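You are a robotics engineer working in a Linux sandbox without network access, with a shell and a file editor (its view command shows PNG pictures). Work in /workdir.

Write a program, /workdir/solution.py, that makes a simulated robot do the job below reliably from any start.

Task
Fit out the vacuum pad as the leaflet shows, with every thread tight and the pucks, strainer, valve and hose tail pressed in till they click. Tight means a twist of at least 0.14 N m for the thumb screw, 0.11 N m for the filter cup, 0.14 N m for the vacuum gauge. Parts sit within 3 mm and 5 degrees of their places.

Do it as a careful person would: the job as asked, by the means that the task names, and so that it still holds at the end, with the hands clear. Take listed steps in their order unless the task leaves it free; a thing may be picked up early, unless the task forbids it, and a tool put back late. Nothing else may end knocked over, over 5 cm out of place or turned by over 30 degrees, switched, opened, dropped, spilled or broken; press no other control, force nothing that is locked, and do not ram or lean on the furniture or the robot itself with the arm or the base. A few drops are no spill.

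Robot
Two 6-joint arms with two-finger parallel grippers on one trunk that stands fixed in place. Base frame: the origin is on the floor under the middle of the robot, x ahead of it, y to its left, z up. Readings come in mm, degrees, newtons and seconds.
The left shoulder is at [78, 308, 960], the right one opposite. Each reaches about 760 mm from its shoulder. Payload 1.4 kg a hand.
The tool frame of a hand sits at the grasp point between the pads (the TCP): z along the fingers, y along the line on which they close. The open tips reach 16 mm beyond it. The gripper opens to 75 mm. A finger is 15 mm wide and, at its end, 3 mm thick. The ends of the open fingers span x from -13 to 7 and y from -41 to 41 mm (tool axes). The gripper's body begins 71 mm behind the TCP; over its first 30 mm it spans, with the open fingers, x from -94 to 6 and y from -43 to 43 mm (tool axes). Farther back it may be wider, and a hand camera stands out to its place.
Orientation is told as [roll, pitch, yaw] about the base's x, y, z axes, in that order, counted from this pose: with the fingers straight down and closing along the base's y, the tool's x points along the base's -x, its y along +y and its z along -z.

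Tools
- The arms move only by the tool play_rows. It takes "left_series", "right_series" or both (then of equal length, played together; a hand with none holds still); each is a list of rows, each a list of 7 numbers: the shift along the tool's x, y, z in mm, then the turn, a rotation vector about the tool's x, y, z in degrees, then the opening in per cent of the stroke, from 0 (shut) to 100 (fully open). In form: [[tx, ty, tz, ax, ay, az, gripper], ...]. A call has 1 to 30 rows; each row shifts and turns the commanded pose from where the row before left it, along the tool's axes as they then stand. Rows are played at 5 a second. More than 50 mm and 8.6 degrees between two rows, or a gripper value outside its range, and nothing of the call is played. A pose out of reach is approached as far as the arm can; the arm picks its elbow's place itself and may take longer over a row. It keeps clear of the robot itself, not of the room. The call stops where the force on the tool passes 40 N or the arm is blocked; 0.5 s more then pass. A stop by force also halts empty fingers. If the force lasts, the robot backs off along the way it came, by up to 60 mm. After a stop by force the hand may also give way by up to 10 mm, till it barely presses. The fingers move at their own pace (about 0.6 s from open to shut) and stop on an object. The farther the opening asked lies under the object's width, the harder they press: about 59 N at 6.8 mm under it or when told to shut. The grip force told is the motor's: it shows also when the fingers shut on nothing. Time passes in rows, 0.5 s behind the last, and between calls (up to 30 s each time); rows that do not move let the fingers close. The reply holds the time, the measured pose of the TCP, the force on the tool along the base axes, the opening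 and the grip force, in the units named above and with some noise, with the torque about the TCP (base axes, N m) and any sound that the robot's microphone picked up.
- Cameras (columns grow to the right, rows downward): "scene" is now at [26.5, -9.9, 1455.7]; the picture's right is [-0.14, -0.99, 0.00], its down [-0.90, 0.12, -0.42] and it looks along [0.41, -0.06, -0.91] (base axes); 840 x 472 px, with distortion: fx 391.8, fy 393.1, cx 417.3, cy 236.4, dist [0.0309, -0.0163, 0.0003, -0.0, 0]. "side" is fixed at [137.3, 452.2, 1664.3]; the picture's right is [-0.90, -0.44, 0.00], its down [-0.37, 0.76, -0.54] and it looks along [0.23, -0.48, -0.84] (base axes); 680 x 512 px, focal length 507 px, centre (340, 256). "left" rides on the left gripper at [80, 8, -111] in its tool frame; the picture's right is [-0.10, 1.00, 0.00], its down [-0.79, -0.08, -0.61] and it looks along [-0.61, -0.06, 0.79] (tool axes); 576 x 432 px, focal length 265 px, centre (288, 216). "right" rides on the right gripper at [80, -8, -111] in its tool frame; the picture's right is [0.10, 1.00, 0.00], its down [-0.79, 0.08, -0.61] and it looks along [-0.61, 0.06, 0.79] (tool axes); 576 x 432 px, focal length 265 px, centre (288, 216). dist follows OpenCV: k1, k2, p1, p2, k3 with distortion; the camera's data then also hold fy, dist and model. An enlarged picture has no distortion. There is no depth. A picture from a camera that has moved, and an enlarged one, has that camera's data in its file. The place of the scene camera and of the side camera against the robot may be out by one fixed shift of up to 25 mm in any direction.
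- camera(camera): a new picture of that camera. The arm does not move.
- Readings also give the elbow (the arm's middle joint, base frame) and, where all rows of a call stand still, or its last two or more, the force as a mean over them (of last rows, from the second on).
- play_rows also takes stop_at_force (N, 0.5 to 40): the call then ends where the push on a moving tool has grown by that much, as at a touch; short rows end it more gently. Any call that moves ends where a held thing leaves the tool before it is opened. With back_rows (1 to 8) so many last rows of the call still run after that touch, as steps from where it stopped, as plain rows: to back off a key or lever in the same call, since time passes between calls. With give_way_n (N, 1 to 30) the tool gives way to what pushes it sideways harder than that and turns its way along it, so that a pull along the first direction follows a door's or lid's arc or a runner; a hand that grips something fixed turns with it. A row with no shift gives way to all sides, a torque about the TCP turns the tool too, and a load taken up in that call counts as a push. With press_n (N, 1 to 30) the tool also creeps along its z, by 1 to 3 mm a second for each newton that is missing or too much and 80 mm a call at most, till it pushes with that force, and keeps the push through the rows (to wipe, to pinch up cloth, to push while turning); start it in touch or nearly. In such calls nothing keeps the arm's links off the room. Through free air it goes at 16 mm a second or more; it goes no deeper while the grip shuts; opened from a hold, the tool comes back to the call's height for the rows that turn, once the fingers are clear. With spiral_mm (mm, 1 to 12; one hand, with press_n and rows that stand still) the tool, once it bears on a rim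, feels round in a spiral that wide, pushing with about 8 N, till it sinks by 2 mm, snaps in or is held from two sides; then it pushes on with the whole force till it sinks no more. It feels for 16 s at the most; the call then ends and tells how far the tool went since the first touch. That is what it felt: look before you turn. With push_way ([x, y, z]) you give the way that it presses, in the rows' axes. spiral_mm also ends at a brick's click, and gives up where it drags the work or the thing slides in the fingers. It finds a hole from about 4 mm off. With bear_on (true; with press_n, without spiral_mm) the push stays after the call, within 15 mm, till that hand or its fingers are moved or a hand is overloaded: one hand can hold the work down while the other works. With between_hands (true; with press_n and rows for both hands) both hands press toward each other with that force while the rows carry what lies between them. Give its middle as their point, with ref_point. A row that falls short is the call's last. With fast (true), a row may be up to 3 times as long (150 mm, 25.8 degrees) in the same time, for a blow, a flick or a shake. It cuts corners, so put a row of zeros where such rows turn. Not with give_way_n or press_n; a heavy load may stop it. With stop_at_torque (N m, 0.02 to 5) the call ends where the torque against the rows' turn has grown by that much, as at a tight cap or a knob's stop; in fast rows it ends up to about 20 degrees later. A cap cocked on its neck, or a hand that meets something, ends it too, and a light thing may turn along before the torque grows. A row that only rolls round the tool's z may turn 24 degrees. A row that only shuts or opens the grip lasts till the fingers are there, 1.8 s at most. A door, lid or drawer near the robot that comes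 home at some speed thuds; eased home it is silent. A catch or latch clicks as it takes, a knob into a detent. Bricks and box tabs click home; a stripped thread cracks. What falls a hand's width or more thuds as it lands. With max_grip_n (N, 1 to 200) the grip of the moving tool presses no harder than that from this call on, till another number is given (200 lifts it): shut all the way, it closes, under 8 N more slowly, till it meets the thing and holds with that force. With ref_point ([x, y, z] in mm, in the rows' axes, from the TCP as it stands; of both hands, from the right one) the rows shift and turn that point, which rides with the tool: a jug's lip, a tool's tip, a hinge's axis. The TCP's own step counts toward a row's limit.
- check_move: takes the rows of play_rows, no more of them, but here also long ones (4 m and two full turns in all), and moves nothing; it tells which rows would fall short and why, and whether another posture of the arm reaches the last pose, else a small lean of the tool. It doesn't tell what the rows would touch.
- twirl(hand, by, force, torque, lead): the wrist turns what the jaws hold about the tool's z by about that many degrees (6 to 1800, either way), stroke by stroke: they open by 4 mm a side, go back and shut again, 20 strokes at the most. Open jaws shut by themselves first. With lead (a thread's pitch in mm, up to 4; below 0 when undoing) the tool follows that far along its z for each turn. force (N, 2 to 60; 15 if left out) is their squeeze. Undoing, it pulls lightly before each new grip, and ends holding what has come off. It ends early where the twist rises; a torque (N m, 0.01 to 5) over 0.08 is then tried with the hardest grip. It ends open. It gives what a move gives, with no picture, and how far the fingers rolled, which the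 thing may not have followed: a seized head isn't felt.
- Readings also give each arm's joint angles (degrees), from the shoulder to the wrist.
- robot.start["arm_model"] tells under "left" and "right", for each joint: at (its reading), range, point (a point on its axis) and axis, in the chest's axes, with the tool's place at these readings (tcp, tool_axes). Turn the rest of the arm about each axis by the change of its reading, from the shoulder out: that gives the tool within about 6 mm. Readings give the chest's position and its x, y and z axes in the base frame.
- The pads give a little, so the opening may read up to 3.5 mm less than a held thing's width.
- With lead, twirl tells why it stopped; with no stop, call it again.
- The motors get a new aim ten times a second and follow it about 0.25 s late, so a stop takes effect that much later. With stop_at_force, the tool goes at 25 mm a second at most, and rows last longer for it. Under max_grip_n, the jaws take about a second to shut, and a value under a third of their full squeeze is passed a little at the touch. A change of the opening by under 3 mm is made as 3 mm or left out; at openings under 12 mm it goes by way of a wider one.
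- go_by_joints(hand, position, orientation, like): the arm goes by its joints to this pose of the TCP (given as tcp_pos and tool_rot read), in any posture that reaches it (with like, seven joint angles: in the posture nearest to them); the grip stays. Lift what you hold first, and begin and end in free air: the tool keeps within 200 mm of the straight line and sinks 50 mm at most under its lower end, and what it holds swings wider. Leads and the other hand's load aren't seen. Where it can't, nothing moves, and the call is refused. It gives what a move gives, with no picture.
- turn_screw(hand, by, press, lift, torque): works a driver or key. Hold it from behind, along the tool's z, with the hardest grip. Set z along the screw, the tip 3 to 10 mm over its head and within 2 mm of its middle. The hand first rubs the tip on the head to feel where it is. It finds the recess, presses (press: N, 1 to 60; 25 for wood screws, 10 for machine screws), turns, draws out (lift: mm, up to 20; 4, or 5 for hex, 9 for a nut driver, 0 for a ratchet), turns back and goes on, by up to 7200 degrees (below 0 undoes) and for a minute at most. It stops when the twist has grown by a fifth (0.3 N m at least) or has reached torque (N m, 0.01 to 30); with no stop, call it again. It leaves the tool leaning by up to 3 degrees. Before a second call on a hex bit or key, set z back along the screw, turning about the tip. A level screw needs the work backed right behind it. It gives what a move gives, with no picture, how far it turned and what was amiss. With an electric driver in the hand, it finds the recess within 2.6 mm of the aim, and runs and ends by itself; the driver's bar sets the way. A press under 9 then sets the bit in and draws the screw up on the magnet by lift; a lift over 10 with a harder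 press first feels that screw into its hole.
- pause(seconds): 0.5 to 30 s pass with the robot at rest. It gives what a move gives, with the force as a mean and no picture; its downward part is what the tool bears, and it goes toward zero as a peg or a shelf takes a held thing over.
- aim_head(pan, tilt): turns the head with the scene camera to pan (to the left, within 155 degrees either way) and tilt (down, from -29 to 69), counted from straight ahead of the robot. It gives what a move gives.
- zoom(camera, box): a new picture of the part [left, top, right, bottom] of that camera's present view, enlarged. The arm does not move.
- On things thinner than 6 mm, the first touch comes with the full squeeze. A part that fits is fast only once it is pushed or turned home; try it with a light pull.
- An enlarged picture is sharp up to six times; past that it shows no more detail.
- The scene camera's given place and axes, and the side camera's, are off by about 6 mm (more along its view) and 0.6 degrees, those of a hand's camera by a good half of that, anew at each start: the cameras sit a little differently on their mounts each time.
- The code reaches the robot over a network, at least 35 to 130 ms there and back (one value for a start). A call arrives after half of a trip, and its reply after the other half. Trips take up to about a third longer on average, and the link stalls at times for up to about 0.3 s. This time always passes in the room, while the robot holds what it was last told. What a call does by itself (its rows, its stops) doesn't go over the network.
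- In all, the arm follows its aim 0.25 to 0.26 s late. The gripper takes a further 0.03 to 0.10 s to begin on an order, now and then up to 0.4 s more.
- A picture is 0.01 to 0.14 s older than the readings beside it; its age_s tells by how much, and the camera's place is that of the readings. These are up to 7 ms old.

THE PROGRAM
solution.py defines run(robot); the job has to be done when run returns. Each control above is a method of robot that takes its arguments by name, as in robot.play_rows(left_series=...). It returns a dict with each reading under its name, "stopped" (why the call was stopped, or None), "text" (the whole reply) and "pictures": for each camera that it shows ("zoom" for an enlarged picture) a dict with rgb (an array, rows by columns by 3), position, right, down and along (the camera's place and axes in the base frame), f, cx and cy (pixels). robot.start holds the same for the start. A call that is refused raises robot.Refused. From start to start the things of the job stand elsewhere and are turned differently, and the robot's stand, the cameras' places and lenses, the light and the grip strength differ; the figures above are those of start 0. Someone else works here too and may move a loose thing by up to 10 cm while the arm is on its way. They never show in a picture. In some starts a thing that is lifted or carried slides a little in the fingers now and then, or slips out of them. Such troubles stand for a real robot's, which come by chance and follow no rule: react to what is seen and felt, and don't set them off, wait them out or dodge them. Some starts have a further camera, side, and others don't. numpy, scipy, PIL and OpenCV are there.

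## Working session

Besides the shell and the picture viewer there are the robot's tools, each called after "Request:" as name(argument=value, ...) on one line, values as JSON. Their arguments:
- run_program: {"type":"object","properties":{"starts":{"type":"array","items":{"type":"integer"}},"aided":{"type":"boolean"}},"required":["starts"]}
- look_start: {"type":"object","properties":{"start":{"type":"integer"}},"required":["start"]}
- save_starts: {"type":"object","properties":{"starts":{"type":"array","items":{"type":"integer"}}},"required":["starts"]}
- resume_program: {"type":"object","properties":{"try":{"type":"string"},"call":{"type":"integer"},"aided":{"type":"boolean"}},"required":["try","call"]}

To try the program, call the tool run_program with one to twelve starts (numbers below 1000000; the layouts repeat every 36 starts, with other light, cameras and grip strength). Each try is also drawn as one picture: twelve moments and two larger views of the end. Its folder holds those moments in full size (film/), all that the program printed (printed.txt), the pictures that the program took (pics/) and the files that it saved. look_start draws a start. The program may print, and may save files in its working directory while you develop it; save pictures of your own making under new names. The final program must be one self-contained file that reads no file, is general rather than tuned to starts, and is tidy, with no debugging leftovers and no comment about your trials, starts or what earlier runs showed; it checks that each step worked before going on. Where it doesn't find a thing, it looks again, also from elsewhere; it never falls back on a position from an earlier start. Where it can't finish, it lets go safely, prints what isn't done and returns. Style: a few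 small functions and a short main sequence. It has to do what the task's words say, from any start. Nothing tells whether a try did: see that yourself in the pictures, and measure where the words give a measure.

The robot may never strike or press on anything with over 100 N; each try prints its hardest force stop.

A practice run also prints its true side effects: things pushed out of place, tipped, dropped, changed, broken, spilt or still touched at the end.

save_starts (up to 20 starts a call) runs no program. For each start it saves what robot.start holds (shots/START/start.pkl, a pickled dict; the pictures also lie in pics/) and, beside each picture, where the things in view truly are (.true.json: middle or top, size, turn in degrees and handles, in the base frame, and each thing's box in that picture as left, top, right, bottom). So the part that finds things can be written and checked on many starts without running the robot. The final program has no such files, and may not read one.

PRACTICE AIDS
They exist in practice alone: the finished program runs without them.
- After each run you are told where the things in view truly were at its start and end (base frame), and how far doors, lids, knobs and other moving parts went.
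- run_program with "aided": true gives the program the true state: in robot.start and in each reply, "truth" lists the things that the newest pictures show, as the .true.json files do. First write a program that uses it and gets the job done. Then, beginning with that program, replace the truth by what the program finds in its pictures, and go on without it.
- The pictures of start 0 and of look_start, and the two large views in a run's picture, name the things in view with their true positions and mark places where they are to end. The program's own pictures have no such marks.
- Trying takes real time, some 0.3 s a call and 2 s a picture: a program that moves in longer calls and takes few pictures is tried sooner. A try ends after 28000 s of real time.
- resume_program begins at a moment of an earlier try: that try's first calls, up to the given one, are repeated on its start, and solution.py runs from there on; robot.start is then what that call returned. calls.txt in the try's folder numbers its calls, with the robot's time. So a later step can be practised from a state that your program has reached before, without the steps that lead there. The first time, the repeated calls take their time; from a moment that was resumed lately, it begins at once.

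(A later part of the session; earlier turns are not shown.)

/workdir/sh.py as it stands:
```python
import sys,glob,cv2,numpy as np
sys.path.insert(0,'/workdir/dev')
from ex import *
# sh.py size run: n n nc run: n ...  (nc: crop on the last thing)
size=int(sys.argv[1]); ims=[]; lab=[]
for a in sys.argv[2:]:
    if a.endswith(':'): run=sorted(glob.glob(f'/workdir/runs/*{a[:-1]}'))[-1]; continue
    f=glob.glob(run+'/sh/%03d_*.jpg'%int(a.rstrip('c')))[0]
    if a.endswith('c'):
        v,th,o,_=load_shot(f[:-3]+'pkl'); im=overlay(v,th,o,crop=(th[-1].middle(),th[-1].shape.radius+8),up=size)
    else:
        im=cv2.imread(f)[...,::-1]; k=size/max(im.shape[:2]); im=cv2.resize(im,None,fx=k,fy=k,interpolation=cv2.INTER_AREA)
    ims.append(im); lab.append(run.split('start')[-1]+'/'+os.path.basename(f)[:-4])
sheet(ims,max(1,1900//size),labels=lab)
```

```bash
cd /workdir; cat src/h_skills.py
```

```text
# ---------------------------------------------------------------- taking and laying down

SQUEEZE = {"cup": 24, "cartridge": 30}  # newtons; all else takes the full grip
LEEWAY = 3  # by how much a grip may have turned out deeper than planned


def one_grip(hand):
    """The grip that a hand has on its part."""
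    return Grips(inv(hand.hold)[None], np.array([hand.width]), np.zeros(1))


def shove(bench, thing, push):
    """Slide a part over the table with the shut fingers, in stretches so short that nothing heavy gives way."""
    hand, heading = push.hand, unit(push.shift)
    note("shove", thing.kind, hand.name, push.cost, push.shift, "tilt", angle_between(push.tool[:3, 2], -Z))  # DEBUG
    bench.use(hand)
    hand.travel(pose(HOVER * Z) @ push.tool, bench.relief(), 0)
    hand.line(pose(14 * Z) @ push.tool)
    hand.settle(push.tool, 2.5)
    for distance in np.arange(7, norm(push.shift) + 8, 10):
        hand.line(pose(distance * heading) @ push.tool, 3, push=0.5 * WEIGHTS.get(thing.kind, 0) * heading, rest=0)
        gone = (hand.pose() - push.tool)[:3, 3] @ heading
        note("  gone", distance, (hand.pose() - push.tool)[:3, 3], hand.reading("ft_force"))  # DEBUG
        if gone < distance - 18:
            break
    thing.T = pose(max(gone - 7, 0) * heading) @ thing.T
    hand.line(pose(-4 * heading) @ hand.pose(), 4, rest=0)
    hand.line(pose(HOVER * Z) @ hand.pose(), 10)


def plan_grasp(bench, thing, route):
    """A grasp on a part; one that lies too awkwardly for that is shoved elsewhere instead."""
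    grasp = route.grasp(thing, bench.relief(thing), bench.random)
    if grasp and grasp.effort + 5 * bench.misses < 15:
        return grasp
    push = route.push(thing, bench.relief(), bench.bounds, bench.random)
    note("awkward", grasp and grasp.effort, push and push.cost, route.prospects(thing, np.zeros((1, 3))))  # DEBUG
    if push and not (grasp and push.cost > grasp.effort + 5 * bench.misses):
        shove(bench, thing, push)
        bench.misses = 0
        raise Trouble(f"the {thing.kind} had to be shoved")
    if not grasp:
        raise Trouble(f"there is no way to take the {thing.kind}")
    return grasp


def take(bench, thing, route):
    """Pick up a loose part in a way that suits its route; returns the hand."""
    grasp = route.grasp(thing, bench.relief(thing), bench.random)
    bench.inspect(grasp.hand if grasp else bench.nearest_hand(thing.middle()), thing)
    for _ in range(4):
        grasp = plan_grasp(bench, thing, route)
        hand, before = grasp.hand, thing.T
        note("take", thing.kind, hand.name, grasp.cost, grasp.effort, "tilt", angle_between(grasp.tool[:3, 2], -Z), grasp.width, grasp.opening)  # DEBUG
        bench.use(hand)
        hand.travel(hover(grasp.tool), bench.relief(), min(grasp.opening, 75))
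        view = hand.look(thing.middle(), thing.shape.radius + 15)
        seen = locate(view, thing.kind, thing.T[None], 10, bench.around(hand, thing), (3, 3, 0.8, 1.5, 1.5, 3), 1)
        shot("hover", view, [seen], others=hand.fingers())  # DEBUG
        bench.confirm(thing, seen)
        tool = thing.T @ inv(before) @ grasp.tool
        if norm(gap(grasp.tool, tool)[:3]) < 5:
            break
    hand.line(hover(tool, 14))
    hand.settle(tool)
    missed = gap(tool, hand.pose())
    width = hand.grip(0, SQUEEZE.get(thing.kind, 200)) if norm(missed[:3]) < 4 else 0
    note(" grip", width, missed)  # DEBUG
    if not -4 < width - grasp.width < 2:
        hand.grip(min(grasp.opening, 75))
        hand.line(hover(tool))
        bench.misses += 1
        raise Trouble(f"the fingers missed the {thing.kind}")
    hand.held, hand.width, hand.source = thing, grasp.width, hand.pose()
    hand.hold = inv(tool @ step(missed * [1, 0, 1, 0, 1, 0])) @ thing.T
    lift(hand)
    if "strip" in thing.kind:
        tell_side(hand, (width + hand.reading("grip_width")) / 2)
    bench.sight_held(hand, hand.look(thing.middle(), thing.shape.radius + 10))
    return hand


def lift(hand):
    """Raise the held part, or leave it where it is if a thread holds it there."""
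    here = hand.pose()
    hand.line(hover(here, 14), 7)
    note(" lifted", (hand.pose() - here)[2, 3], hand.reading("ft_force"))  # DEBUG
    if hand.held.threaded and (hand.pose() - here)[2, 3] < 4:
        hand.line(here, 7)
        raise Trouble(f"the {let_go(hand).kind} is stuck")
    hand.line(hover(here), 12)


def tell_side(hand, width):
    """A strip is a millimetre higher than wide, so the fingers' width tells which of its faces they hold."""
    note(" strip width", width, hand.width)  # DEBUG
    if abs(hand.hold[1, 1]) < 0.95 and abs(hand.hold[1, 2]) < 0.95:
        return
    hand.width = 13 if width > 11.15 else 12
    if (hand.width == 13) != (abs(hand.hold[1, 2]) > 0.7):
        hand.hold = hand.hold @ turn(X, 90)
        hand.held.T = hand.pose() @ hand.hold


def let_go(hand):
    """Open the fingers a little and draw back."""
    here, thing = hand.pose(), hand.held
    hand.follow([here], rest=0)
    hand.held = None
    hand.grip(hand.width + 8)
    hand.line(hover(here, 12), 8, rest=0)
    hand.line(hover(here))
    return thing


def set_down(bench, hand, route):
    """Lay the held part on the spot from which its route goes on best."""
    costs, stop = route.by_stop(hand, one_grip(hand))
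    tool, rest = stop(0) if np.isfinite(costs[0]) else (pose(2 * Z) @ hand.source, hand.source @ hand.hold)
    note("set down", costs[0], tool[:3, 3], "tilt", angle_between(tool[:3, 2], -Z), angle_between((tool @ hand.hold)[:3, 2], Z))  # DEBUG
    hand.travel(hover(tool), route.relief)
    hand.line(hover(tool, 8))
    hand.settle(tool)
    held, resting = (carry(T, hand.held.shape.corners)[:, 2].min() for T in (tool @ hand.hold, rest))
    hand.line(pose((resting - held) * Z) @ tool, 1.5)
    let_go(hand).T = rest


def fetch(bench, seat):
    """Get a part into a hand such that the hand can bring it to the seat; returns the hand."""
    kind = seat.kind
    for _ in range(5):
        doubts = sum(thing.kind == kind for thing in bench.doubted[-3:])
        if (doubts == 3 and bench.failures % 2) or not any(thing.kind == kind for thing in bench.loose):
            bench.scout(kind)
        things = [thing for thing in bench.loose if thing.kind == kind]
        things = [thing for thing in things if norm(thing.middle() - seat.pose(bench)[:3, 3]) < 25 + thing.shape.radius / 2] or things
        if len(things) > 1:
            route = bench.route(kind, seat.goal(bench))
            grasps = [route.grasp(thing, bench.relief(thing), bench.random) for thing in things]
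            things = [things[np.argmin([grasp.cost if grasp else np.inf for grasp in grasps])]]
        route = bench.route(kind, seat.goal(bench), things[0])
        hand = take(bench, things[0], route)
        straight = bench.route(kind, seat.goal(bench, LEEWAY)).straight(hand, one_grip(hand))[0][0]
        if straight < RESTAGE + 10 or straight < route.by_stop(hand, one_grip(hand))[0][0] + 3:
            return hand
        set_down(bench, hand, route)
    raise Trouble(f"no fitting grip on the {kind}")


# ---------------------------------------------------------------- fitting parts

class Seat:
    """Where a part belongs on its host, the height at which it meets its opening, and how it is put and made fast."""

    def __init__(self, kind, host, place, entry, put, fasten, yaw=0):
        self.kind, self.host, self.T = kind, host, pose(place) @ turn(Z, yaw)
        self.entry, self.put, self.fasten = entry, put, fasten
        self.ready = {"screw": 8, "cup": 10, "fence": 20}.get(kind, entry - 1.5 if entry else 5)  # the most that it stands up once put
        self.thing, self.redo = None, False

    def pose(self, bench):
        return bench.host(self.host).T @ self.T

    def goal(self, bench, leeway=0):
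        """The pose as far down as the fingers have to bring the part."""
        return self.pose(bench) @ pose(Z * (leeway + 2))


def take_aim(bench, hand, seat):
    bench.sight_work(hand, seat.host, seat.pose(bench)[:3, 3], max(80, SHAPES[seat.kind].radius + 20))


def arrive(bench, hand, seat, start):
    """Carry the held part to a start pose (in the seat's frame) and take aim there.

    Returns a function that gives the tool pose for any such pose, and one that tells the part's present one."""
    def tool_at(T):
        return seat.pose(bench) @ T @ spin @ inv(hand.hold)

    for _ in range(3):
        goal, hold = seat.goal(bench, LEEWAY), hand.hold
        costs, tool = bench.route(seat.kind, goal).straight(hand, one_grip(hand))
        if np.isinf(costs[0]):
            raise Trouble(f"the {seat.kind} lies badly in the fingers")
        spin = inv(goal) @ tool(0) @ hand.hold
        note("arrive", seat.kind, costs[0], "tilt", angle_between(tool(0)[:3, 2], -Z))  # DEBUG
        hand.travel(pose(22 * Z) @ tool_at(start), bench.relief())
        hand.line(tool_at(start))
        take_aim(bench, hand, seat)
        if norm(gap(hold, hand.hold)[3:]) < 8:
            break
    return tool_at, lambda: gap(seat.pose(bench), hand.pose() @ hand.hold @ inv(spin))


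def peck_in(bench, hand, seat):
    """Dip the part onto its opening, each time a little elsewhere, until it sinks in."""
    def dip(aim, *heights):
        hand.follow(tool_at(pose(np.outer(seat.entry + np.array(heights), Z)) @ aim))
        return offset()[:3] - seat.entry * Z

    landings = [-1.1, -1.1]
    for n in range(24):
        if n % 8 == 0:
            tool_at, offset = arrive(bench, hand, seat, pose((seat.entry + 12) * Z))
            centre = dip(np.eye(4), 13, 13, 10, 7, 4) * [-0.6, -0.6, 0]
            note("  dry", offset())  # DEBUG
        if n % 4 == 0:
            take_aim(bench, hand, seat)
        skew = np.sin(2.1 * n) * min(1, n / 6) * (seat.kind == "fence")
        aim = pose(centre + carry(turn(Z, 137.5 * n), (0.55 + n // 8 * 0.25) * np.sqrt(n % 8) * X)) @ turn(Z, skew)
        rim = sorted(landings)[-2]
        landings.append(dip(aim, 10, 10, 7, 4, 1, -2, -5)[2])
        note("  peck", aim[:2, 3] - centre[:2], offset()[:3] - seat.entry * Z, hand.reading("ft_force")[2])  # DEBUG
        if landings[-1] < rim - 1.6 and dip(aim, -7, -9)[2] < rim - 3.4:
            break
    else:
        raise Trouble(f"the {seat.kind} does not find its hole")
    note("  sank", offset(), hand.reading("ft_force")[2])  # DEBUG
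    hand.line(pose(-min(offset()[2] - 5, 25) * Z * (seat.kind == "cup")) @ hand.pose(), 3)
    stir(hand, (0, 2, 4, 5, 2, 0) if seat.fasten is screw_home else (0,))
    for aside in 2.5 * SPINS[np.arange(8) * 9 % 24, :3, 0]:
        if offset()[2] > seat.ready - 1.7 and seat.fasten is screw_home:
            dip(pose(aside) @ aim, *(offset()[2] - seat.entry + np.array([2.5, 2.5, 0, -3])))
            note("   jog", offset())  # DEBUG
    note("  down", offset(), hand.reading("ft_force")[2])  # DEBUG


def stir(hand, radii):
    """Circle with the held part under a light push, so that it drops as deep as it will."""
    centre = hand.pose()
    for radius in radii:
        centre[2, 3] = hand.pose()[2, 3] - 1
        hand.follow(pose(radius * SPINS[::3 if radius else 12, :3, 0]) @ centre, -2.5 * Z, rest=0)
        note("   stir", hand.pose()[:3, 3] - centre[:3, 3], hand.reading("ft_force")[2])  # DEBUG


def slide_in(bench, hand, seat):
    """Set the manifold on the pad's board and slide its nipple into the plate."""
    tool_at, offset = arrive(bench, hand, seat, pose([0, -18, 14]))
    inward = seat.pose(bench)[:3, 1]
    for n in range(10):
        aside = 0.7 * (n // 2) * (-1) ** (n // 2)
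        hand.settle(tool_at(pose([aside, -15, 1])))
        hand.line(tool_at(pose([aside, -15, 0])), push=-1.5 * Z)
        hand.line(tool_at(pose([aside, 0, 0])), 2, push=1.5 * inward - 1.5 * Z, rest=2)
        note("  slide", offset())  # DEBUG
        if offset()[1] > -8:
            hand.line(tool_at(pose(Y)), 2, push=4.5 * inward - 1.5 * Z, rest=3)
            note("  slide", offset())  # DEBUG
            return
    raise Trouble("the manifold's nipple does not find its hole")


def lay_in(bench, hand, seat):
    """Dip a corner of the strip into the groove, slide it against an end and a side, and lay it flat.

    Heights count from where it comes to rest on the plate's rim, to which the seat's y points."""
    tool_at, offset = arrive(bench, hand, seat, pose(20 * Z))
    axes, place, slope = seat.pose(bench)[:3, :3], seat.pose(bench)[:3, 3], 3 if seat.kind == "long strip" else 7
    ways = np.where(np.array([(tool_at(np.eye(4))[:3, 3] - place) @ axes[:, 0], (arm_base(hand.side) - place) @ axes[:, 1], 1]) < 0, -1, 1)

    def stance(x, y, z, roll=0, pitch=0):
        corner = SHAPES[seat.kind].corners.max(0) * ways * [1, 1, -1]
        return tool_at(pose([x, y, z + level] * ways) @ about(corner, turn(Y, ways[0] * pitch) @ turn(X, -ways[1] * roll)))

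    def ease_to(push, *where):
        hand.line(stance(*where), 1.5, 2, push=axes @ (push * ways * [1, 1, -1]), rest=2)
        note("  lay", where, np.append(offset()[:3] * ways - level * Z, offset()[3:]), hand.reading("ft_force"))  # DEBUG
        return offset()[:3] * ways - level * Z

    for _ in range(4):
        level = 0
        hand.settle(stance(0, 0, 19))
        take_aim(bench, hand, seat)
        hand.line(stance(0, 14.5 * ways[1], 16), 6)
        level = np.clip(ease_to((0, 0, 3), 0, 14.5 * ways[1], 4)[2] - 5, -2.5, 4)
        hand.line(stance(0, 14.5 * ways[1], 16), 6, rest=0)
        hand.settle(stance(-4, -3, 7, 16, slope))
        ease_to((0, 0, 1), -4, -3, 1.5, 16, slope)
        if ease_to((2, 0, 1), 0.5, -3, 1.5, 16, slope)[0] < 5:
            ease_to((1.5, 0, 2), 0.5, -3, 1.5, 16)
            ease_to((0.5, 1.5, 2), 0.5, 0.5, 0.5, 16)
            ease_to((0, 1.5, 2.5), 0.5, 0.5, 0)
            for x, y in (-1, 0), (0, -1), (1, 0), (0, 1):
                ease_to((1.5 * x, 1.5 * y, 3), x, y, 0)
            if ease_to((0, 0, 4), 0, 0, 0)[2] < 2.5:
                return
        hand.line(pose(18 * Z) @ hand.pose(), 5)
        ways[0] *= -1
    raise Trouble(f"the {seat.kind} does not go into the groove")


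def adopt(bench, seat, thing):
    """Count a loose part as standing on the seat."""
    bench.loose.remove(thing)
    bench.fitted.append(thing)
    seat.thing = thing


def unseat(bench, seat, reason):
    """Count the part on a seat as loose again, to be put anew."""
    bench.fitted.remove(seat.thing)
    bench.loose.append(seat.thing)
    seat.thing, seat.redo = None, True
    raise Misfit(f"the {seat.kind} {reason}")


def behold(bench, hand, seat):
    """Look whether the part stands on its seat; returns how far it is off (mm, degrees)."""
    thing, kind = seat.thing, seat.kind
    for again in False, True:
        if again or angle_between(carry(hand.pose(), hand.mount[:3, 3]) - thing.middle(), Z) > 50:
            bench.visit(hand, thing.middle(), thing.shape.radius)
        view = bench.sight_work(hand, seat.host, thing.middle(), max(70, thing.shape.radius + 20))
        others, place = bench.around(hand, thing), seat.pose(bench)
        if kind in ROUND:
            seen = locate(view, kind, place @ pose(np.outer(np.arange(0, 13, 2), Z)), 0.5, others, (0.4, 0.4, 4, 1.5, 1.5, 1))
        else:
            seen = locate(view, kind, place @ pose(np.outer([0, 5, 10], Z)[:3 if kind == "fence" else 1]), 3, others, (2, 1.5), 1)
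        off = gap(place, seen.T)
        note("measure", kind, seen.quality, off)  # DEBUG
        shot("measure", view, [seen], others=others, crop=(thing.middle(), thing.shape.radius + 20))  # DEBUG
        if seen.quality > 0.44 and norm(off[:2]) < 4.5 and off[2] < seat.ready:
            thing.T = seen.T
            return off
    unseat(bench, seat, "is not on its seat")


def fingertip(bench, points, relief, slant=30):
    """The best hand and tool poses to have the shut fingertips at these points, in one attitude; or None."""
    leans = turn(np.array(list(itertools.product(range(-slant, slant + 1, 10), repeat=2))) @ [X, Y])
    attitude = (leans[:, None] @ SPINS).reshape(-1, 4, 4) @ pose(axes=DOWN)
    tips = carry(attitude, np.array([[6, 3, 16], [6, -3, 16], [-6, 3, 16], [-6, -3, 16]]))
    weights = np.exp(-tips[..., 2:] + tips[..., 2:].min(1, keepdims=True))
    lowest = (tips * weights).sum(1) / weights.sum(1) * [1, 1, 0] + tips[..., 2:].min(1) * Z
    tools = pose(np.array(points)[:, None] - lowest) @ attitude
    costs = np.array([sum(tool_costs(hand, pose(2 * Z) @ row, [0], relief) for row in tools) for hand in bench.hands])
    costs += 6 * np.array([[hand.parked] for hand in bench.hands]) + bench.random.uniform(0, 0.5, costs.shape)
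    which, best = np.unravel_index(costs.argmin(), costs.shape)
    if not np.isfinite(costs.min()):
        raise Trouble("no way to get the fingertips there")
    return bench.hands[which], tools[:, best]


def poke(bench, seat, spots, force):
    """Press on spots (in the seat's frame), up to the force or to a click; returns by how much each lies higher."""
    place, before = seat.pose(bench), bench.pad.T
    hand, tools = fingertip(bench, carry(place, np.array(spots)), bench.relief(seat.thing))
    bench.use(hand)
    hand.travel(pose(35 * Z) @ tools[0], bench.relief(), 0)
    take_aim(bench, hand, seat)
    rise, rises = np.clip(gap(seat.pose(bench), seat.thing.T)[2], 0, 12), []

    def press(push):
        hand.follow([pose((hand.pose() - tool)[2, 3] * Z) @ tool], -push * Z, rest=2)
        note("  poke", push, hand.reading("ft_force"), hand.pose()[:3, 3] - tool[:3, 3])  # DEBUG

    for tool in bench.pad.T @ inv(before) @ tools:
        hand.line(pose((rise + 22) * Z) @ tool, rest=0)
        hand.settle(pose((rise + 6) * Z) @ tool)
        hand.line(pose((rise - 3) * Z) @ tool, 1.5)
        for push in np.linspace(0, force, int(force / 4) + 1)[1:]:
            if not bench.link.clicked:
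                press(push)
        press(4)
        rises.append((hand.pose() - tool)[2, 3])
        hand.line(pose((rise + 22) * Z) @ tool, rest=0)
    hand.line(pose(35 * Z) @ tool)
    hand.grip(50)
    note("stands", seat.kind, np.array(rises))  # DEBUG
    return np.array(rises)


def top_spots(seat):
    """Where to press on a part: its middle, or both ends of a long one."""
    length, _, top = seat.thing.shape.corners.max(0)
    return [(0, 0, top)] if seat.kind in ROUND else [(length - 15, 0, top), (15 - length, 0, top)]


def rest_home(bench, seat):
    off = gap(seat.pose(bench), seat.thing.T)
    if norm(off[:3]) > 2.6 or norm(off[3:]) > 3:
        unseat(bench, seat, "does not lie right")


def click_home(bench, seat):
    for _ in range(3):
        if not bench.link.clicked:
            poke(bench, seat, top_spots(seat), 33)
    if not bench.link.clicked:
        unseat(bench, seat, "does not click home")


def press_home(bench, seat):
    for _ in range(2):
        if abs(poke(bench, seat, top_spots(seat), 20)).max() < 3.2:
            return
    unseat(bench, seat, "does not go down")


def bed_home(bench, seat):
    """Press on both ends of a strip, and tell their heights against the plate beside it."""
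    for _ in range(2):
        first, plate, last = poke(bench, seat, np.insert(top_spots(seat), 1, (0, -20, -1.5), 0), 8)
        if max(first, last) - plate < 2.6:
            return
    unseat(bench, seat, "does not go down")


SLIP_GRIP = {"screw": 45, "gauge": 24, "cup": 24}  # newtons, at which the fingers slip before the thread suffers
TIGHT = 0.24  # N m, as read with the wrist's friction in it


def turning_range(bench, seat):
    """The hand that can turn a seated part the farthest in one stroke, and its tool poses for that stroke."""
    (height, width), best = ROUND[seat.kind][0], (0, None, None)
    relief, top = bench.relief(seat.thing), seat.thing.shape.corners[:, 2].max()
    tools = seat.pose(bench) @ turn(Z, np.arange(0, -720, -10)) @ pose((top - 9 + 16) * Z, DOWN)
    for hand in bench.hands:
        q, margin = hand.reach(tools)
        fine = (margin > 3) & (hand.reach(hover(tools, 30))[1] > 1) & (relief.room(tools, hand_skin(width, width + 8)) > 1)
        for first in range(36):
            count = np.argmin(np.append(fine[first:first + 21], False))
            score = count + margin[first:first + count + 1].min().clip(0, 20) / 10 - 3 * hand.parked
            if count > 3 and score > best[0]:
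                best = score, hand, tools[first:first + count]
    if best[1] is None:
        raise Trouble(f"no room to turn the {seat.kind}")
    return best[1:]


def twist(bench, seat, way, most):
    """Turn the part in (way 1) or out (way -1) by up to so many degrees; returns how far, whether it got tight, and the hand."""
    hand, tools = turning_range(bench, seat)
    width, before = ROUND[seat.kind][0][1], bench.pad.T
    bench.use(hand)
    hand.travel(hover(tools[::way][0], 30), bench.relief(), width + 9)
    rise = behold(bench, hand, seat)[2]
    tools = pose(rise / 2 * Z) @ bench.pad.T @ inv(before) @ tools[::way]
    hand.settle(tools[0])
    hand.width, span, tight, turned = width, 10 * (len(tools) - 1), 0, 0
    short = about(seat.pose(bench)[:3, 3], turn(Z, -np.arange(1, min(span, 50), 6))) @ tools[0]
    note("strokes", hand.name, span, way)  # DEBUG
    while turned < most and tight < 2:
        reached = norm(gap(hand.pose(), tools)[:, 3:], axis=1).argmin()
        hand.play([hand.aim], [width + 9])
        hand.follow(np.vstack([tools[reached::-2], tools[:1]]), fast=True)
        hand.grip(0, SLIP_GRIP[seat.kind] * (1 if way > 0 else 1.4))
        seat.thing.threaded = True
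        try:
            hand.follow(short if tight else tools[::2], -2.5 * Z * (way > 0), rest=0, fast=True)
            resisted = hand.reading("ft_torque")[2] > TIGHT
        except Trouble as trouble:
            if "left the tool" not in str(trouble):
                raise
            resisted = not tight  # the fingers slipped on it; a short stroke tells whether it is tight
        turned += 0 if tight else span
        tight = tight + 1 if way > 0 and resisted else 0
        note("  stroke", bench.link.reply["time"], hand.reading("grip_width"), gap(tools[0], hand.pose()), hand.reading("ft_torque")[2], tight)  # DEBUG
    let_go(hand)
    return turned, tight == 2, hand


def screw_home(bench, seat):
    """Turn the part in till it is tight, and out again if it got tight before it was down."""
    turned, tight, hand = twist(bench, seat, 1, 3200)
    if not tight:
        unseat(bench, seat, "does not get tight")
    if behold(bench, hand, seat)[2] > 2.2 and turned < 800:
        twist(bench, seat, -1, turned + 200)
        raise Trouble(f"the {seat.kind} got tight before it was down")


def free_run(bench, thing, margin):
    """How far the pad may be drawn toward the robot before it comes within a margin (mm) of a loose part."""
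    runs = np.arange(0, 200, 5)
    points = carry(inv(bench.pad.T), carry(thing.T, thing.shape.skin) + runs[:, None, None] * X) - bench.pad.shape.middle
    met = (abs(points) < np.ptp(bench.pad.shape.corners, axis=0) / 2 + margin)[..., :2].all(-1).any(-1)
    return runs[met].min(initial=999)


def wanted_pull(bench):
    """How far the pad is to come toward the robot, so that the arms reach all of it; the table's edge sets a limit."""
    pull = min(bench.pad.T[0, 3] - 360, carry(bench.pad.T, bench.pad.shape.corners)[:, 0].min() - bench.bounds[0, 0] + 85)
    return pull if pull > 20 else 0


def clear_away(bench, things):
    for thing in things:
        route = bench.route(thing.kind, None, thing, keep_out=200)
        set_down(bench, take(bench, thing, route), route)


def clear_way(bench):
    """Move the parts that lie before the pad, or in the gaps beside it, to free spots."""
    pull, near = wanted_pull(bench), [thing for thing in bench.loose if thing.middle()[0] < bench.pad.middle()[0] + 20]
    clear_away(bench, [thing for thing in near if pull and free_run(bench, thing, 8) < pull + 10])


def draw_near(bench):
    """Pull the pad by its rim toward the robot."""
    pull = min(wanted_pull(bench), *(free_run(bench, thing, -4) - 10 for thing in bench.loose))
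    if pull < 20:
        return
    rims = bench.pad.T @ pose([[-85.5, -25, 0], [85.5, -25, 0], [7, -70.7, 0], [7, 70.7, 0]]) @ turn(Z, [90, 90, 0, 0])
    tools = rims[rims[:, 0, 3].argmin()] @ HALF_TURNS[:2, None] @ turn(Y, np.arange(-20, 21, 10)) @ pose(12.5 * Z, DOWN)
    tools, relief = tools.reshape(-1, 4, 4), bench.relief()
    costs = np.array([tool_costs(hand, pose(8 * Z) @ tools, [17], relief) for hand in bench.hands])
    which, best = np.unravel_index(costs.argmin(), costs.shape)
    hand, grip = bench.hands[which], inv(bench.pad.T) @ tools[best]
    bench.use(hand)
    hand.travel(hover(tools[best], 25), relief, 17)
    bench.sight_work(hand, "pad", tools[best][:3, 3], 100)
    hand.settle(hover(bench.pad.T @ grip, 7))
    hand.line(bench.pad.T @ grip, 2, push=-2 * Z)
    width, here = hand.grip(0, 40), hand.pose()
    if width > 4:
        hand.line(pose(-pull * X) @ here, 6, push=-10 * X)
    note("drag", pull, width, hand.pose()[:3, 3] - here[:3, 3])  # DEBUG
    bench.move_work(pose((hand.pose()[:3, 3] - here[:3, 3]) * [1, 1, 0]))
    hand.width = 9
    let_go(hand)
    bench.survey()
    if wanted_pull(bench) > 30:
        raise Trouble("the pad did not come near enough")
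```

```bash
cd /workdir; sed -n 1,200p runs/046_start6/log.txt | grep -n -A70 "===== 8" | cut -c1-200 | grep -v "  lay " | head -60
```

```text
108:===== 8 long strip 369.0
109-anchor left [ 0.4 -0.7  2.9 -0.   0.  -0. ]
110- rest/free 0.85 0.81 3.1 [-0.1  0.3  0.6]
111-   #15 inspect
112- seen long strip 0.85 6.38 [ 1.  -0.7 -0.4] 0.26
113-take long strip left 4.04 3.34 tilt 9.97 12 28
114-   #16 hover
115- seen long strip 0.83 6.7 [0.2 1.4 0. ] 0.77
116-  settle [-1.  1. -2.]
117-  settle [-0.8  0.1 -1.7]
118-  settle [-2.2  0.5 -2. ]
119-  settle [ 3.7 -0.5 -1.1]
120- grip 10.4 [ 3.4  0.5 -1.8 -0.2  0.6  0.1]
121- lifted 7.94 [-0.7, -0.2, -1.0]
122- strip width 10.4 12
123- held 0.82 [-3.2  0.2  0.1 -0.   0.1  0.1]
124-arrive long strip 0.68 tilt 9.62
125- work pad 0.64 [-1.6  2.3 -1.5 -0.4 -0.4 -0.1]
126- held 0.82 [ 2.1  0.1  0.  -0.  -0.1  0. ]
127-   #17 aim
128-  settle [ 0.  -0.4  0.8]
129- work pad 0.66 [ 0.3  0.3  0.1 -0.2 -0.   0.1]
130- held 0.86 [ 0.1 -0.   0.1  0.  -0.  -0. ]
131-   #18 aim
133-  settle [ 0.4 -0.1  0.5]
144-  settle [-0.5  0.   0.3]
145- work pad 0.66 [-0.7 -0.7 -0.1 -0.1  0.1 -0.1]
146- held 0.85 [-0.   0.1  0.2  0.   0.1 -0. ]
147-   #19 aim
149-  settle [ 1.6 -1.1  1.3]
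150-  settle [ 0.3 -0.8  1.3]
151-  settle [-0.8  0.1  0.1]
162-  settle [-0.3  0.1 -0.6]
163- work pad 0.65 [ 0.3  0.6 -0.2  0.1 -0.1  0. ]
164- held 0.85 [-0.1 -0.1 -0.1 -0.  -0.2  0. ]
165-   #20 aim
167-  settle [ 1.6 -1.3  1.4]
168-  settle [ 0.5  0.2 -0.7]
```

```bash
cd /workdir; grep -v "  lay \|settle" runs/046_start6/log.txt | cut -c1-160 | sed -n 1,110p; python3 sh.py 420 046_start6: 15 16 17 18 19 20
```

```text
found manifold 0.68 [ 592.4 -434.6   38.7] 0.46
found fence 0.83 [560.7  87.1  29.8] 0.2
found puck 0.8 [377.3 172.5   8.5] 0.14
found puck 0.85 [482.2 342.3   8.6] 0.35
found puck 0.85 [420.  152.3  17.5] 0.2
found puck 0.86 [420.  202.4  17.6] 0.16
found valve 0.84 [ 460.9 -295.4   31.2] 0.8
found long strip 0.87 [560.6 223.6  24.3] 0.49
found long strip 0.84 [574.9 127.4  24.3] 1.27
found short strip 0.85 [382.9 313.4   5.9] 1.68
found short strip 0.86 [560.8 179.5  24.2] 0.86
found gauge 0.57 [ 626.  -296.4   27.2] 0.55
found screw 0.64 [ 414.6 -407.4   28.8] 0.48
found screw 0.6 [ 428.2 -539.9    8.4] 77.93
found strainer 0.86 [ 414.6 -353.2   18. ] 0.35
found hose tail 0.52 [ 458.6 -246.3    7.2] 90.28
found cartridge 0.6 [ 501.  -249.4    8.6] 89.99
found cup 0.67 [ 565.5 -295.9   38.2] 0.19
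anchor left [ 1.8  2.2  0.  -0.4  0.   0.1]
calibrated left [4.2 5.  1.5 1.  1.1 2.6 1.  1.2 3.  1.9 1.9] 10
anchor right [-3.1 -1.7  2.7 -0.  -0.   0. ]
calibrated right [23.8  4.2  5.6  2.5  3.6  1.3  1.6  0.9  1.7  0.5  2.6] 10
   #1 survey
===== clear
 rest/free 0.74 0.73 85.54 [ 0.1 -0.7  0.4]
   #2 inspect
 seen hose tail 0.74 6.37 [ 3.7  4.9 -9.3] 90.0
awkward None None [49.1]
TROUBLE there is no way to take the hose tail 131.9
   #3 survey
 rest/free 0.66 0.68 90.61 [ 0.2  2.6 -3.8]
   #4 inspect
 seen hose tail 0.66 6.04 [-4.9  3.2  9.5] 90.02
awkward None 47.34 [48.1]
shove hose tail right 47.34 [-19.3  -5.2   0. ] tilt 34.68
  gone 7.0 [-7.2 -1.  -0.6] [1.5, 0.6, -0.1]
  gone 17.0 [-14.   -3.9   1.1] [1.9, 0.1, 0.2]
  gone 27.0 [-21.7  -5.7   2.9] [0.6, -0.2, -0.9]
TROUBLE the hose tail had to be shoved 165.4
found hose tail 0.58 [ 439.4 -242.3   21.9] 1.41
   #5 survey
 rest/free 0.89 0.9 90.21 [ 0.7  3.3 -5.1]
   #6 inspect
 seen cartridge 0.89 3.73 [ 0.  -0.6  0.4] 90.0
take cartridge right 56.97 8.23 tilt 40.0 18.0 34.0
   #7 hover
 seen cartridge 0.9 2.1 [ 0.5 -2.7 -0. ] 90.03
 grip 16.6 [-0.6 -0.2  0.2  0.  -0.1  0. ]
 lifted 11.99 [0.1, -0.3, -0.3]
 held 0.79 [-0.1 -0.1  0.1 -0.   0.  -0. ]
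set down 48.73 [ 465.4 -408.3  789. ] tilt 38.43 168.0
anchor left [-1.1 -1.5  3.6  0.2 -0.1  0.1]
 rest/free 0.58 0.48 40.62 [-1.5  3.8  7.8]
   #8 inspect
 seen hose tail 0.58 5.03 [  5.8  -6.8 -14.5] 90.01
awkward None 22.22 [44.6]
shove hose tail right 22.22 [-60.   0.   0.] tilt 23.72
  gone 7.0 [-5.6  0.1 -0.8] [1.9, 0.3, 0.2]
  gone 17.0 [-15.2   0.    0.4] [2.5, -0.2, -0.4]
  gone 27.0 [-25.    0.7  -0.3] [2.0, 0.2, 0.0]
  gone 37.0 [-34.3   1.2  -0. ] [1.8, 0.0, 0.1]
  gone 47.0 [-43.5   1.   -0.1] [1.8, 0.0, -0.2]
  gone 57.0 [-53.8   0.9   0.3] [2.1, -0.1, 0.0]
  gone 67.0 [-64.3   0.9   0.6] [1.2, 0.7, -0.3]
TROUBLE the hose tail had to be shoved 251.0
found hose tail 0.7 [ 384.9 -250.6    7.1] 91.52
   #9 survey
 rest/free 0.73 0.76 94.31 [-0.1 -0.6 -1. ]
   #10 inspect
 seen hose tail 0.73 5.9 [-3.2 -0.8  0.3] 90.01
take hose tail right 63.95 8.9 tilt 19.99 15.0 31.0
   #11 hover
 seen hose tail 0.71 7.15 [ 1.8  2.1 -0. ] 90.14
 grip 13.3 [-0.4 -1.1 -0.8  0.1  0.1  0.1]
 lifted 13.47 [-0.2, -0.8, -1.2]
 held 0.57 [-0.1 -0.7  1.8  0.   0.   0. ]
set down 55.04 [ 494.2 -351.4  790.5] tilt 34.9 75.0
anchor right [-2.3  0.9  1.3 -0.3 -0.6  0.2]
===== draw
 work pad 0.69 [-0.1  0.7 -0.8  0.1 -0.1  0.1]
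drag 116.34 7.8 [-113.1    0.1    0.1]
found hose tail 0.72 [ 510.7 -363.1   25.1] 91.56
   #12 survey
===== grab cartridge 328.0
 rest/free 0.83 0.83 2.73 [0.2 0.1 0.2]
   #13 inspect
 seen cartridge 0.83 10.4 [-0.2 -0.7  0.1] 0.04
take cartridge right 45.76 1.78 tilt 9.98 18.0 34.0
   #14 hover
 seen cartridge 0.8 10.38 [-0.7 -1.5 -0. ] 0.14
 grip 17.0 [ 0.4 -0.5  0.1 -0.1 -0.3 -0. ]
 lifted 10.92 [0.3, 0.5, -1.8]
 held 0.44 [ 2.6 -1.  -0.  -0.  -0.  -0. ]
set down 43.98 [ 463.9 -398.6  793.1] tilt 10.3 0.0
===== 8 long strip 369.0
anchor left [ 0.4 -0.7  2.9 -0.   0.  -0. ]
 rest/free 0.85 0.81 3.1 [-0.1  0.3  0.6]
   #15 inspect
 seen long strip 0.85 6.38 [ 1.  -0.7 -0.4] 0.26
take long strip left 4.04 3.34 tilt 9.97 12 28
   #16 hover
 seen long strip 0.83 6.7 [0.2 1.4 0. ] 0.77
 grip 10.4 [ 3.4  0.5 -1.8 -0.2  0.6  0.1]
 lifted 7.94 [-0.7, -0.2, -1.0]
 strip width 10.4 12
 held 0.82 [-3.2  0.2  0.1 -0.   0.1  0.1]
arrive long strip 0.68 tilt 9.62
 work pad 0.64 [-1.6  2.3 -1.5 -0.4 -0.4 -0.1]
 held 0.82 [ 2.1  0.1  0.  -0.  -0.1  0. ]
   #17 aim
```

View /workdir/pics/m.png

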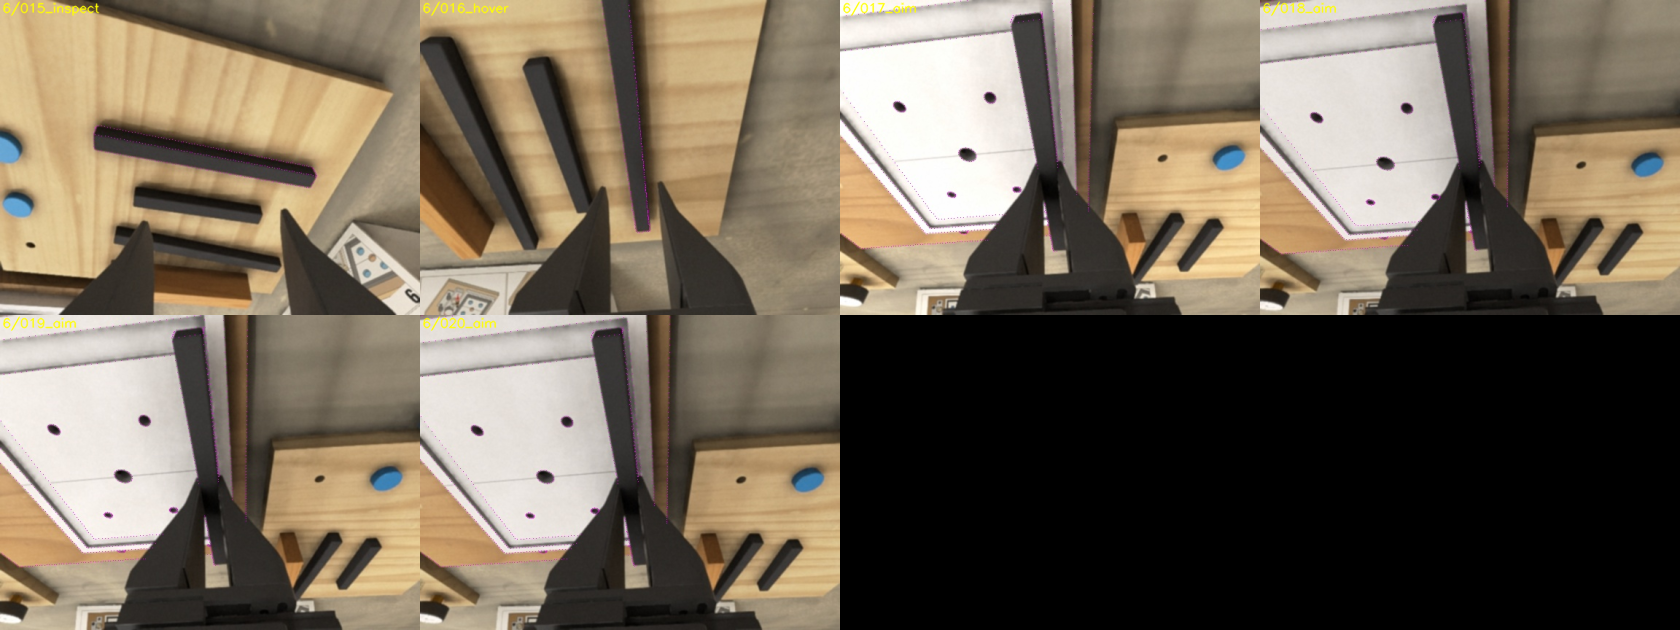

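```bash
cd /workdir; for f in runs/04[0-6]*/log.txt runs/03*/log.txt; do n=$(grep -c "  lay " $f); [ $n -gt 0 ] && echo $f $n $(grep "=====" $f | head -4 | cut -c7-22 | tr '\n' '|') $(grep -c "groove" $f); done; grep -A14 "===== 8" runs/044_start*/log.txt | head -0; grep "  lay " runs/044_start0/log.txt 2>/dev/null | head -24; ls runs | grep 044
```

```text
runs/041_start0/log.txt 100 0 manifold 144.3|1 screw 240.6|2 screw 597.4|3 puck 1188.1| 1
runs/041_start4/log.txt 150 0 manifold 139.5|1 screw 214.8|2 screw 891.1|3 puck 1629.7| 2
runs/041_start7/log.txt 40 0 manifold 123.5|1 screw 165.2|2 screw 679.2|3 puck 1443.3| 0
runs/041_start8/log.txt 190 0 manifold 121.9|1 screw 161.3|2 screw 635.7|3 puck 1351.1| 2
runs/044_start2/log.txt 33 0 manifold 155.7|1 screw 216.3|2 screw 366.8|3 puck 540.2| 0
runs/044_start4/log.txt 83 0 manifold 174.1|1 screw 230.0|2 screw 389.8|3 puck 584.8| 1
runs/044_start7/log.txt 44 0 manifold 151.5|1 screw 201.7|2 screw 388.9|3 puck 580.5| 0
runs/044_start8/log.txt 44 0 manifold 192.5|1 screw 237.2|2 screw 386.8|3 puck 473.6| 0
runs/046_start6/log.txt 896 clear|draw|grab cartridge 3|8 long strip 369| 24
runs/039_start17/log.txt 60 0 manifold 191.6|1 screw 271.8|8 long strip 556|9 short strip 69| 1
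runs/039_start5/log.txt 24 8 long strip 199|9 short strip 38|10 short strip 4|11 long strip 54| 0
044_start2
044_start4
044_start7
044_start8
```

View /workdir/runs/046_start6/film.png

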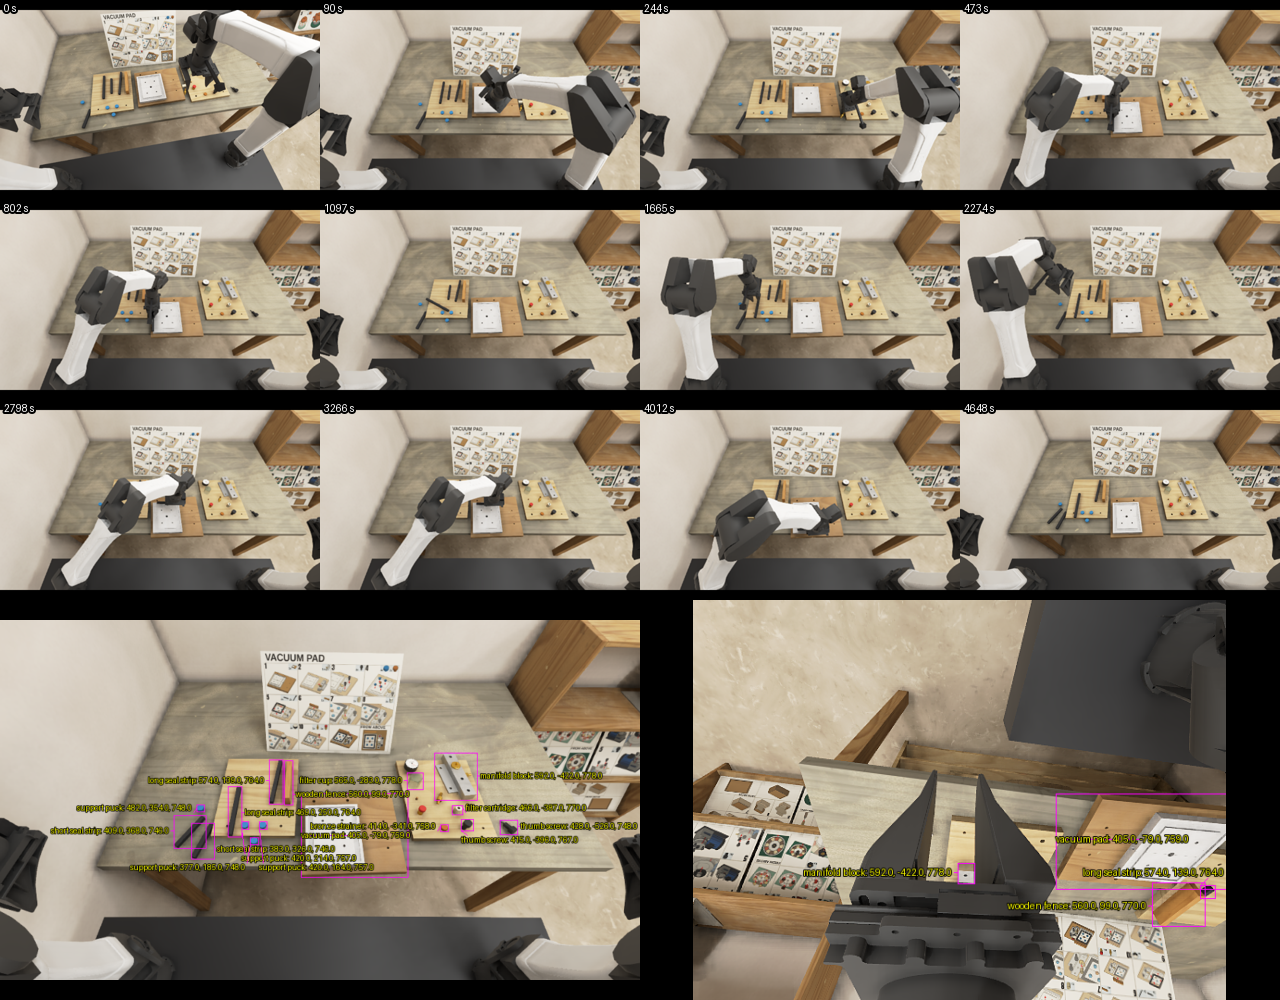

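```bash
cd /workdir; grep "  lay \|=====.*strip\|stands.*strip" runs/044_start7/log.txt | cut -c1-120 | head -54; echo; grep "  lay \|=====.*strip\|stands.*strip" runs/039_start5/log.txt | cut -c1-120| head -14; diff <(grep -A40 "^def lay_in" dev/src_ctx8/h_skills.py) <(grep -A40 "^def lay_in" src/h_skills.py)
```

```text
===== 8 long strip 1078.2
  lay (0, np.float64(14.5), 4) [-1.4 14.8  4.6  0.5  0.1 -0. ] [-0.7, 0.0, 4.9]
  lay (-4, -3, 1.5, 16, 3) [ -3.8   0.4   6.3 -15.8   3.    0.4] [-0.2, 0.4, 3.0]
  lay (0.5, -3, 1.5, 16, 3) [  1.7   0.9   6.1 -15.5   2.6   0.5] [-3.5, 1.3, 1.5]
  lay (0.5, -3, 1.5, 16) [  0.8   0.1   3.4 -16.    0.2   0. ] [0.1, -1.2, 3.7]
  lay (0.5, 0.5, 0.5, 16) [  1.4   3.    2.2 -15.9   0.   -0.1] [-0.1, -3.2, 2.4]
  lay (0.5, 0.5, 0) [ 0.2  1.9  0.3  0.4 -0.  -0.2] [-1.9, 0.2, 3.0]
  lay (-1, 0, 0) [-1.9 -1.4  0.7 -0.   0.1 -0. ] [0.5, 0.7, 2.9]
  lay (0, -1, 0) [-0.8 -2.4  0.7 -0.   0.1  0.1] [-0.2, 1.5, 3.7]
  lay (1, 0, 0) [ 1.7  0.3  0.4  0.2 -0.1  0.2] [-1.2, 0.0, 2.6]
  lay (0, 1, 0) [ 0.9  1.8  0.6  0.3 -0.2 -0.2] [2.2, -2.8, 2.9]
  lay (0, 0, 0) [-0.3 -0.7  0.2 -0.1 -0.2 -0.3] [-0.2, 1.6, 3.8]
stands long strip [ 1.2 -0.3  0.9]
===== 9 long strip 1174.2
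  lay (0, np.float64(-14.5), 4) [  1.  -11.6   5.4  -0.8  -0.4  -0.2] [0.4, 1.6, 5.1]
  lay (-4, -3, 1.5, 16, 3) [-2.9 -0.4  8.2 15.7  2.7 -0.5] [-1.7, 1.9, 4.0]
  lay (0.5, -3, 1.5, 16, 3) [ 0.3 -1.1  8.8 16.   2.8 -0.3] [2.8, -0.9, 1.0]
  lay (0.5, -3, 1.5, 16) [ 2.3  0.1  4.  16.  -0.  -0.1] [-0.4, 1.5, 1.7]
  lay (0.5, 0.5, 0.5, 16) [-0.7  2.4  3.6 16.1 -0.1  0.2] [0.3, -2.0, 3.3]
  lay (0.5, 0.5, 0) [ 1.1  1.3  1.2  0.1 -0.2  0. ] [-0.9, -1.0, 2.8]
  lay (-1, 0, 0) [-1.5  1.8  1.1  0.2 -0.1  0.3] [-1.6, 1.1, 4.1]
  lay (0, -1, 0) [ 1.3 -0.8  1.2  0.2 -0.3  0.1] [-1.7, 3.4, 3.2]
  lay (1, 0, 0) [ 1.7 -0.4  1.6  0.2 -0.3  0. ] [3.1, -1.9, 5.3]
  lay (0, 1, 0) [-0.9  2.   1.4  0.  -0.1  0.3] [1.4, -2.7, 5.4]
  lay (0, 0, 0) [ 1.1 -0.1  1.1  0.1 -0.2  0. ] [-0.4, 1.6, 5.4]
stands long strip [ 0.5 -0.1  0.7]
===== 10 short strip 1283.7
  lay (0, np.float64(-14.5), 4) [  0.9 -11.6   3.8  -0.4   0.4  -0.1] [1.7, 0.0, 5.9]
  lay (-4, -3, 1.5, 16, 7) [-1.7  0.7  9.8 15.6 -6.7  1. ] [0.4, -1.8, 3.5]
  lay (0.5, -3, 1.5, 16, 7) [ 1.4 -0.2 10.2 16.1 -6.7  1.1] [0.2, -2.8, 1.7]
  lay (0.5, -3, 1.5, 16) [ 1.   0.2  4.2 15.8 -0.2  0.1] [-0.6, 0.5, 2.2]
  lay (0.5, 0.5, 0.5, 16) [-1.4  2.7  4.1 16.1 -0.3 -0.2] [2.3, -2.0, 4.2]
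  lay (0.5, 0.5, 0) [-0.2  2.2  1.8  0.2  0.  -0.1] [-1.2, 2.2, 4.1]
  lay (-1, 0, 0) [-2.3  2.3  1.7 -0.2  0.3 -0.2] [-3.4, 3.4, 3.9]
  lay (0, -1, 0) [ 0.5 -0.   2.  -0.   0.4  0.1] [-1.8, -0.9, 4.7]
  lay (1, 0, 0) [0.9 0.4 2.3 0.4 0.1 0.2] [2.3, -3.7, 3.3]
  lay (0, 1, 0) [-1.7  3.3  1.8 -0.1  0.1 -0.2] [-1.7, 1.4, 4.0]
  lay (0, 0, 0) [0.2 0.8 1.6 0.1 0.1 0. ] [-1.7, 1.2, 6.1]
stands short strip [ 0.1 -1.1  0.2]
===== 11 short strip 1380.1
  lay (0, np.float64(14.5), 4) [ 0.8 15.4  3.   0.2 -0.3 -0. ] [0.6, 0.8, 4.4]
  lay (-4, -3, 1.5, 16, 7) [ -1.8   0.5   9.  -15.7   6.6   1. ] [-0.2, 0.5, 2.7]
  lay (0.5, -3, 1.5, 16, 7) [  2.   -0.3   9.9 -16.1   6.5   1. ] [0.5, -3.3, 0.2]
  lay (0.5, -3, 1.5, 16) [  1.5   0.5   3.4 -15.6  -0.4   0. ] [-0.1, 0.6, 1.9]
  lay (0.5, 0.5, 0.5, 16) [ -0.    2.5   3.3 -15.5  -0.1  -0.2] [2.3, -0.5, 2.6]
  lay (0.5, 0.5, 0) [ 0.8  1.8  1.2 -0.  -0.3 -0. ] [-0.6, 1.7, 3.4]
  lay (-1, 0, 0) [-0.7  1.4  1.1 -0.  -0.2 -0.1] [-1.8, 3.3, 2.7]
  lay (0, -1, 0) [ 0.8 -1.1  1.1 -0.1 -0.2 -0. ] [-1.5, -1.3, 3.5]
  lay (1, 0, 0) [ 1.6 -0.1  1.3  0.1 -0.4 -0.1] [0.8, -2.0, 3.1]
  lay (0, 1, 0) [-0.5  2.1  1.3  0.2 -0.2 -0.2] [1.3, -0.7, 3.7]
  lay (0, 0, 0) [ 0.5  0.   1.2 -0.  -0.2 -0. ] [0.3, -1.9, 6.1]
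stands short strip [ 0.9 -0.4  0.5]

===== 8 long strip 199.8
  lay (-4, -3, 1.5, 16, 3) [-0.9 -1.6  3.5 15.6  2.3 -0.2] [-1.2, 0.9, 0.0]
  lay (0.5, -3, 1.5, 16, 3) [ 1.3 -1.   4.2 15.7  2.5 -0.3] [3.1, 0.3, 1.0]
  lay (0.5, -3, 1.5, 16, 0) [ 1.3 -1.7  2.3 15.1  0.1 -0.2] [-1.6, 0.3, 2.0]
  lay (0.5, 0.5, 0.5, 16, 0) [ 0.2 -3.9  2.3 15.6  0.1 -0.2] [-0.7, -1.6, 3.0]
  lay (0.5, 0.5, 0, 0, 0) [ 0.6 -3.4  0.2 -0.5 -0.   0.1] [-1.3, 0.4, 2.4]
  lay (0, 0, 0, 0, 0) [ 0.4 -1.8  0.1 -0.2 -0.2  0. ] [-1.5, 1.5, 4.1]
===== 9 short strip 384.2
  lay (-4, -3, 1.5, 16, 3) [ -2.4   1.7   3.7 -15.5   2.7   0.2] [0.7, -0.4, 1.5]
  lay (0.5, -3, 1.5, 16, 3) [ -0.    0.8   4.5 -15.8   2.9   0.2] [1.7, -3.6, 0.8]
  lay (0.5, -3, 1.5, 16, 0) [ -0.2   1.5   1.6 -15.6   0.4   0.1] [-2.2, 0.8, 2.1]
  lay (0.5, 0.5, 0.5, 16, 0) [ -2.1   3.    2.2 -16.1   0.5  -0.2] [2.2, -1.7, 1.9]
  lay (0.5, 0.5, 0, 0, 0) [-0.5  2.  -0.6 -0.   0.  -0.2] [-2.1, 1.3, 1.9]
  lay (0, 0, 0, 0, 0) [-1.3  0.6 -1.5  0.2 -0.1 -0.1] [-3.1, 1.5, 5.0]
21c21
<         bench.sight_work(hand, seat.host, place, 100)
---
>         take_aim(bench, hand, seat)
```

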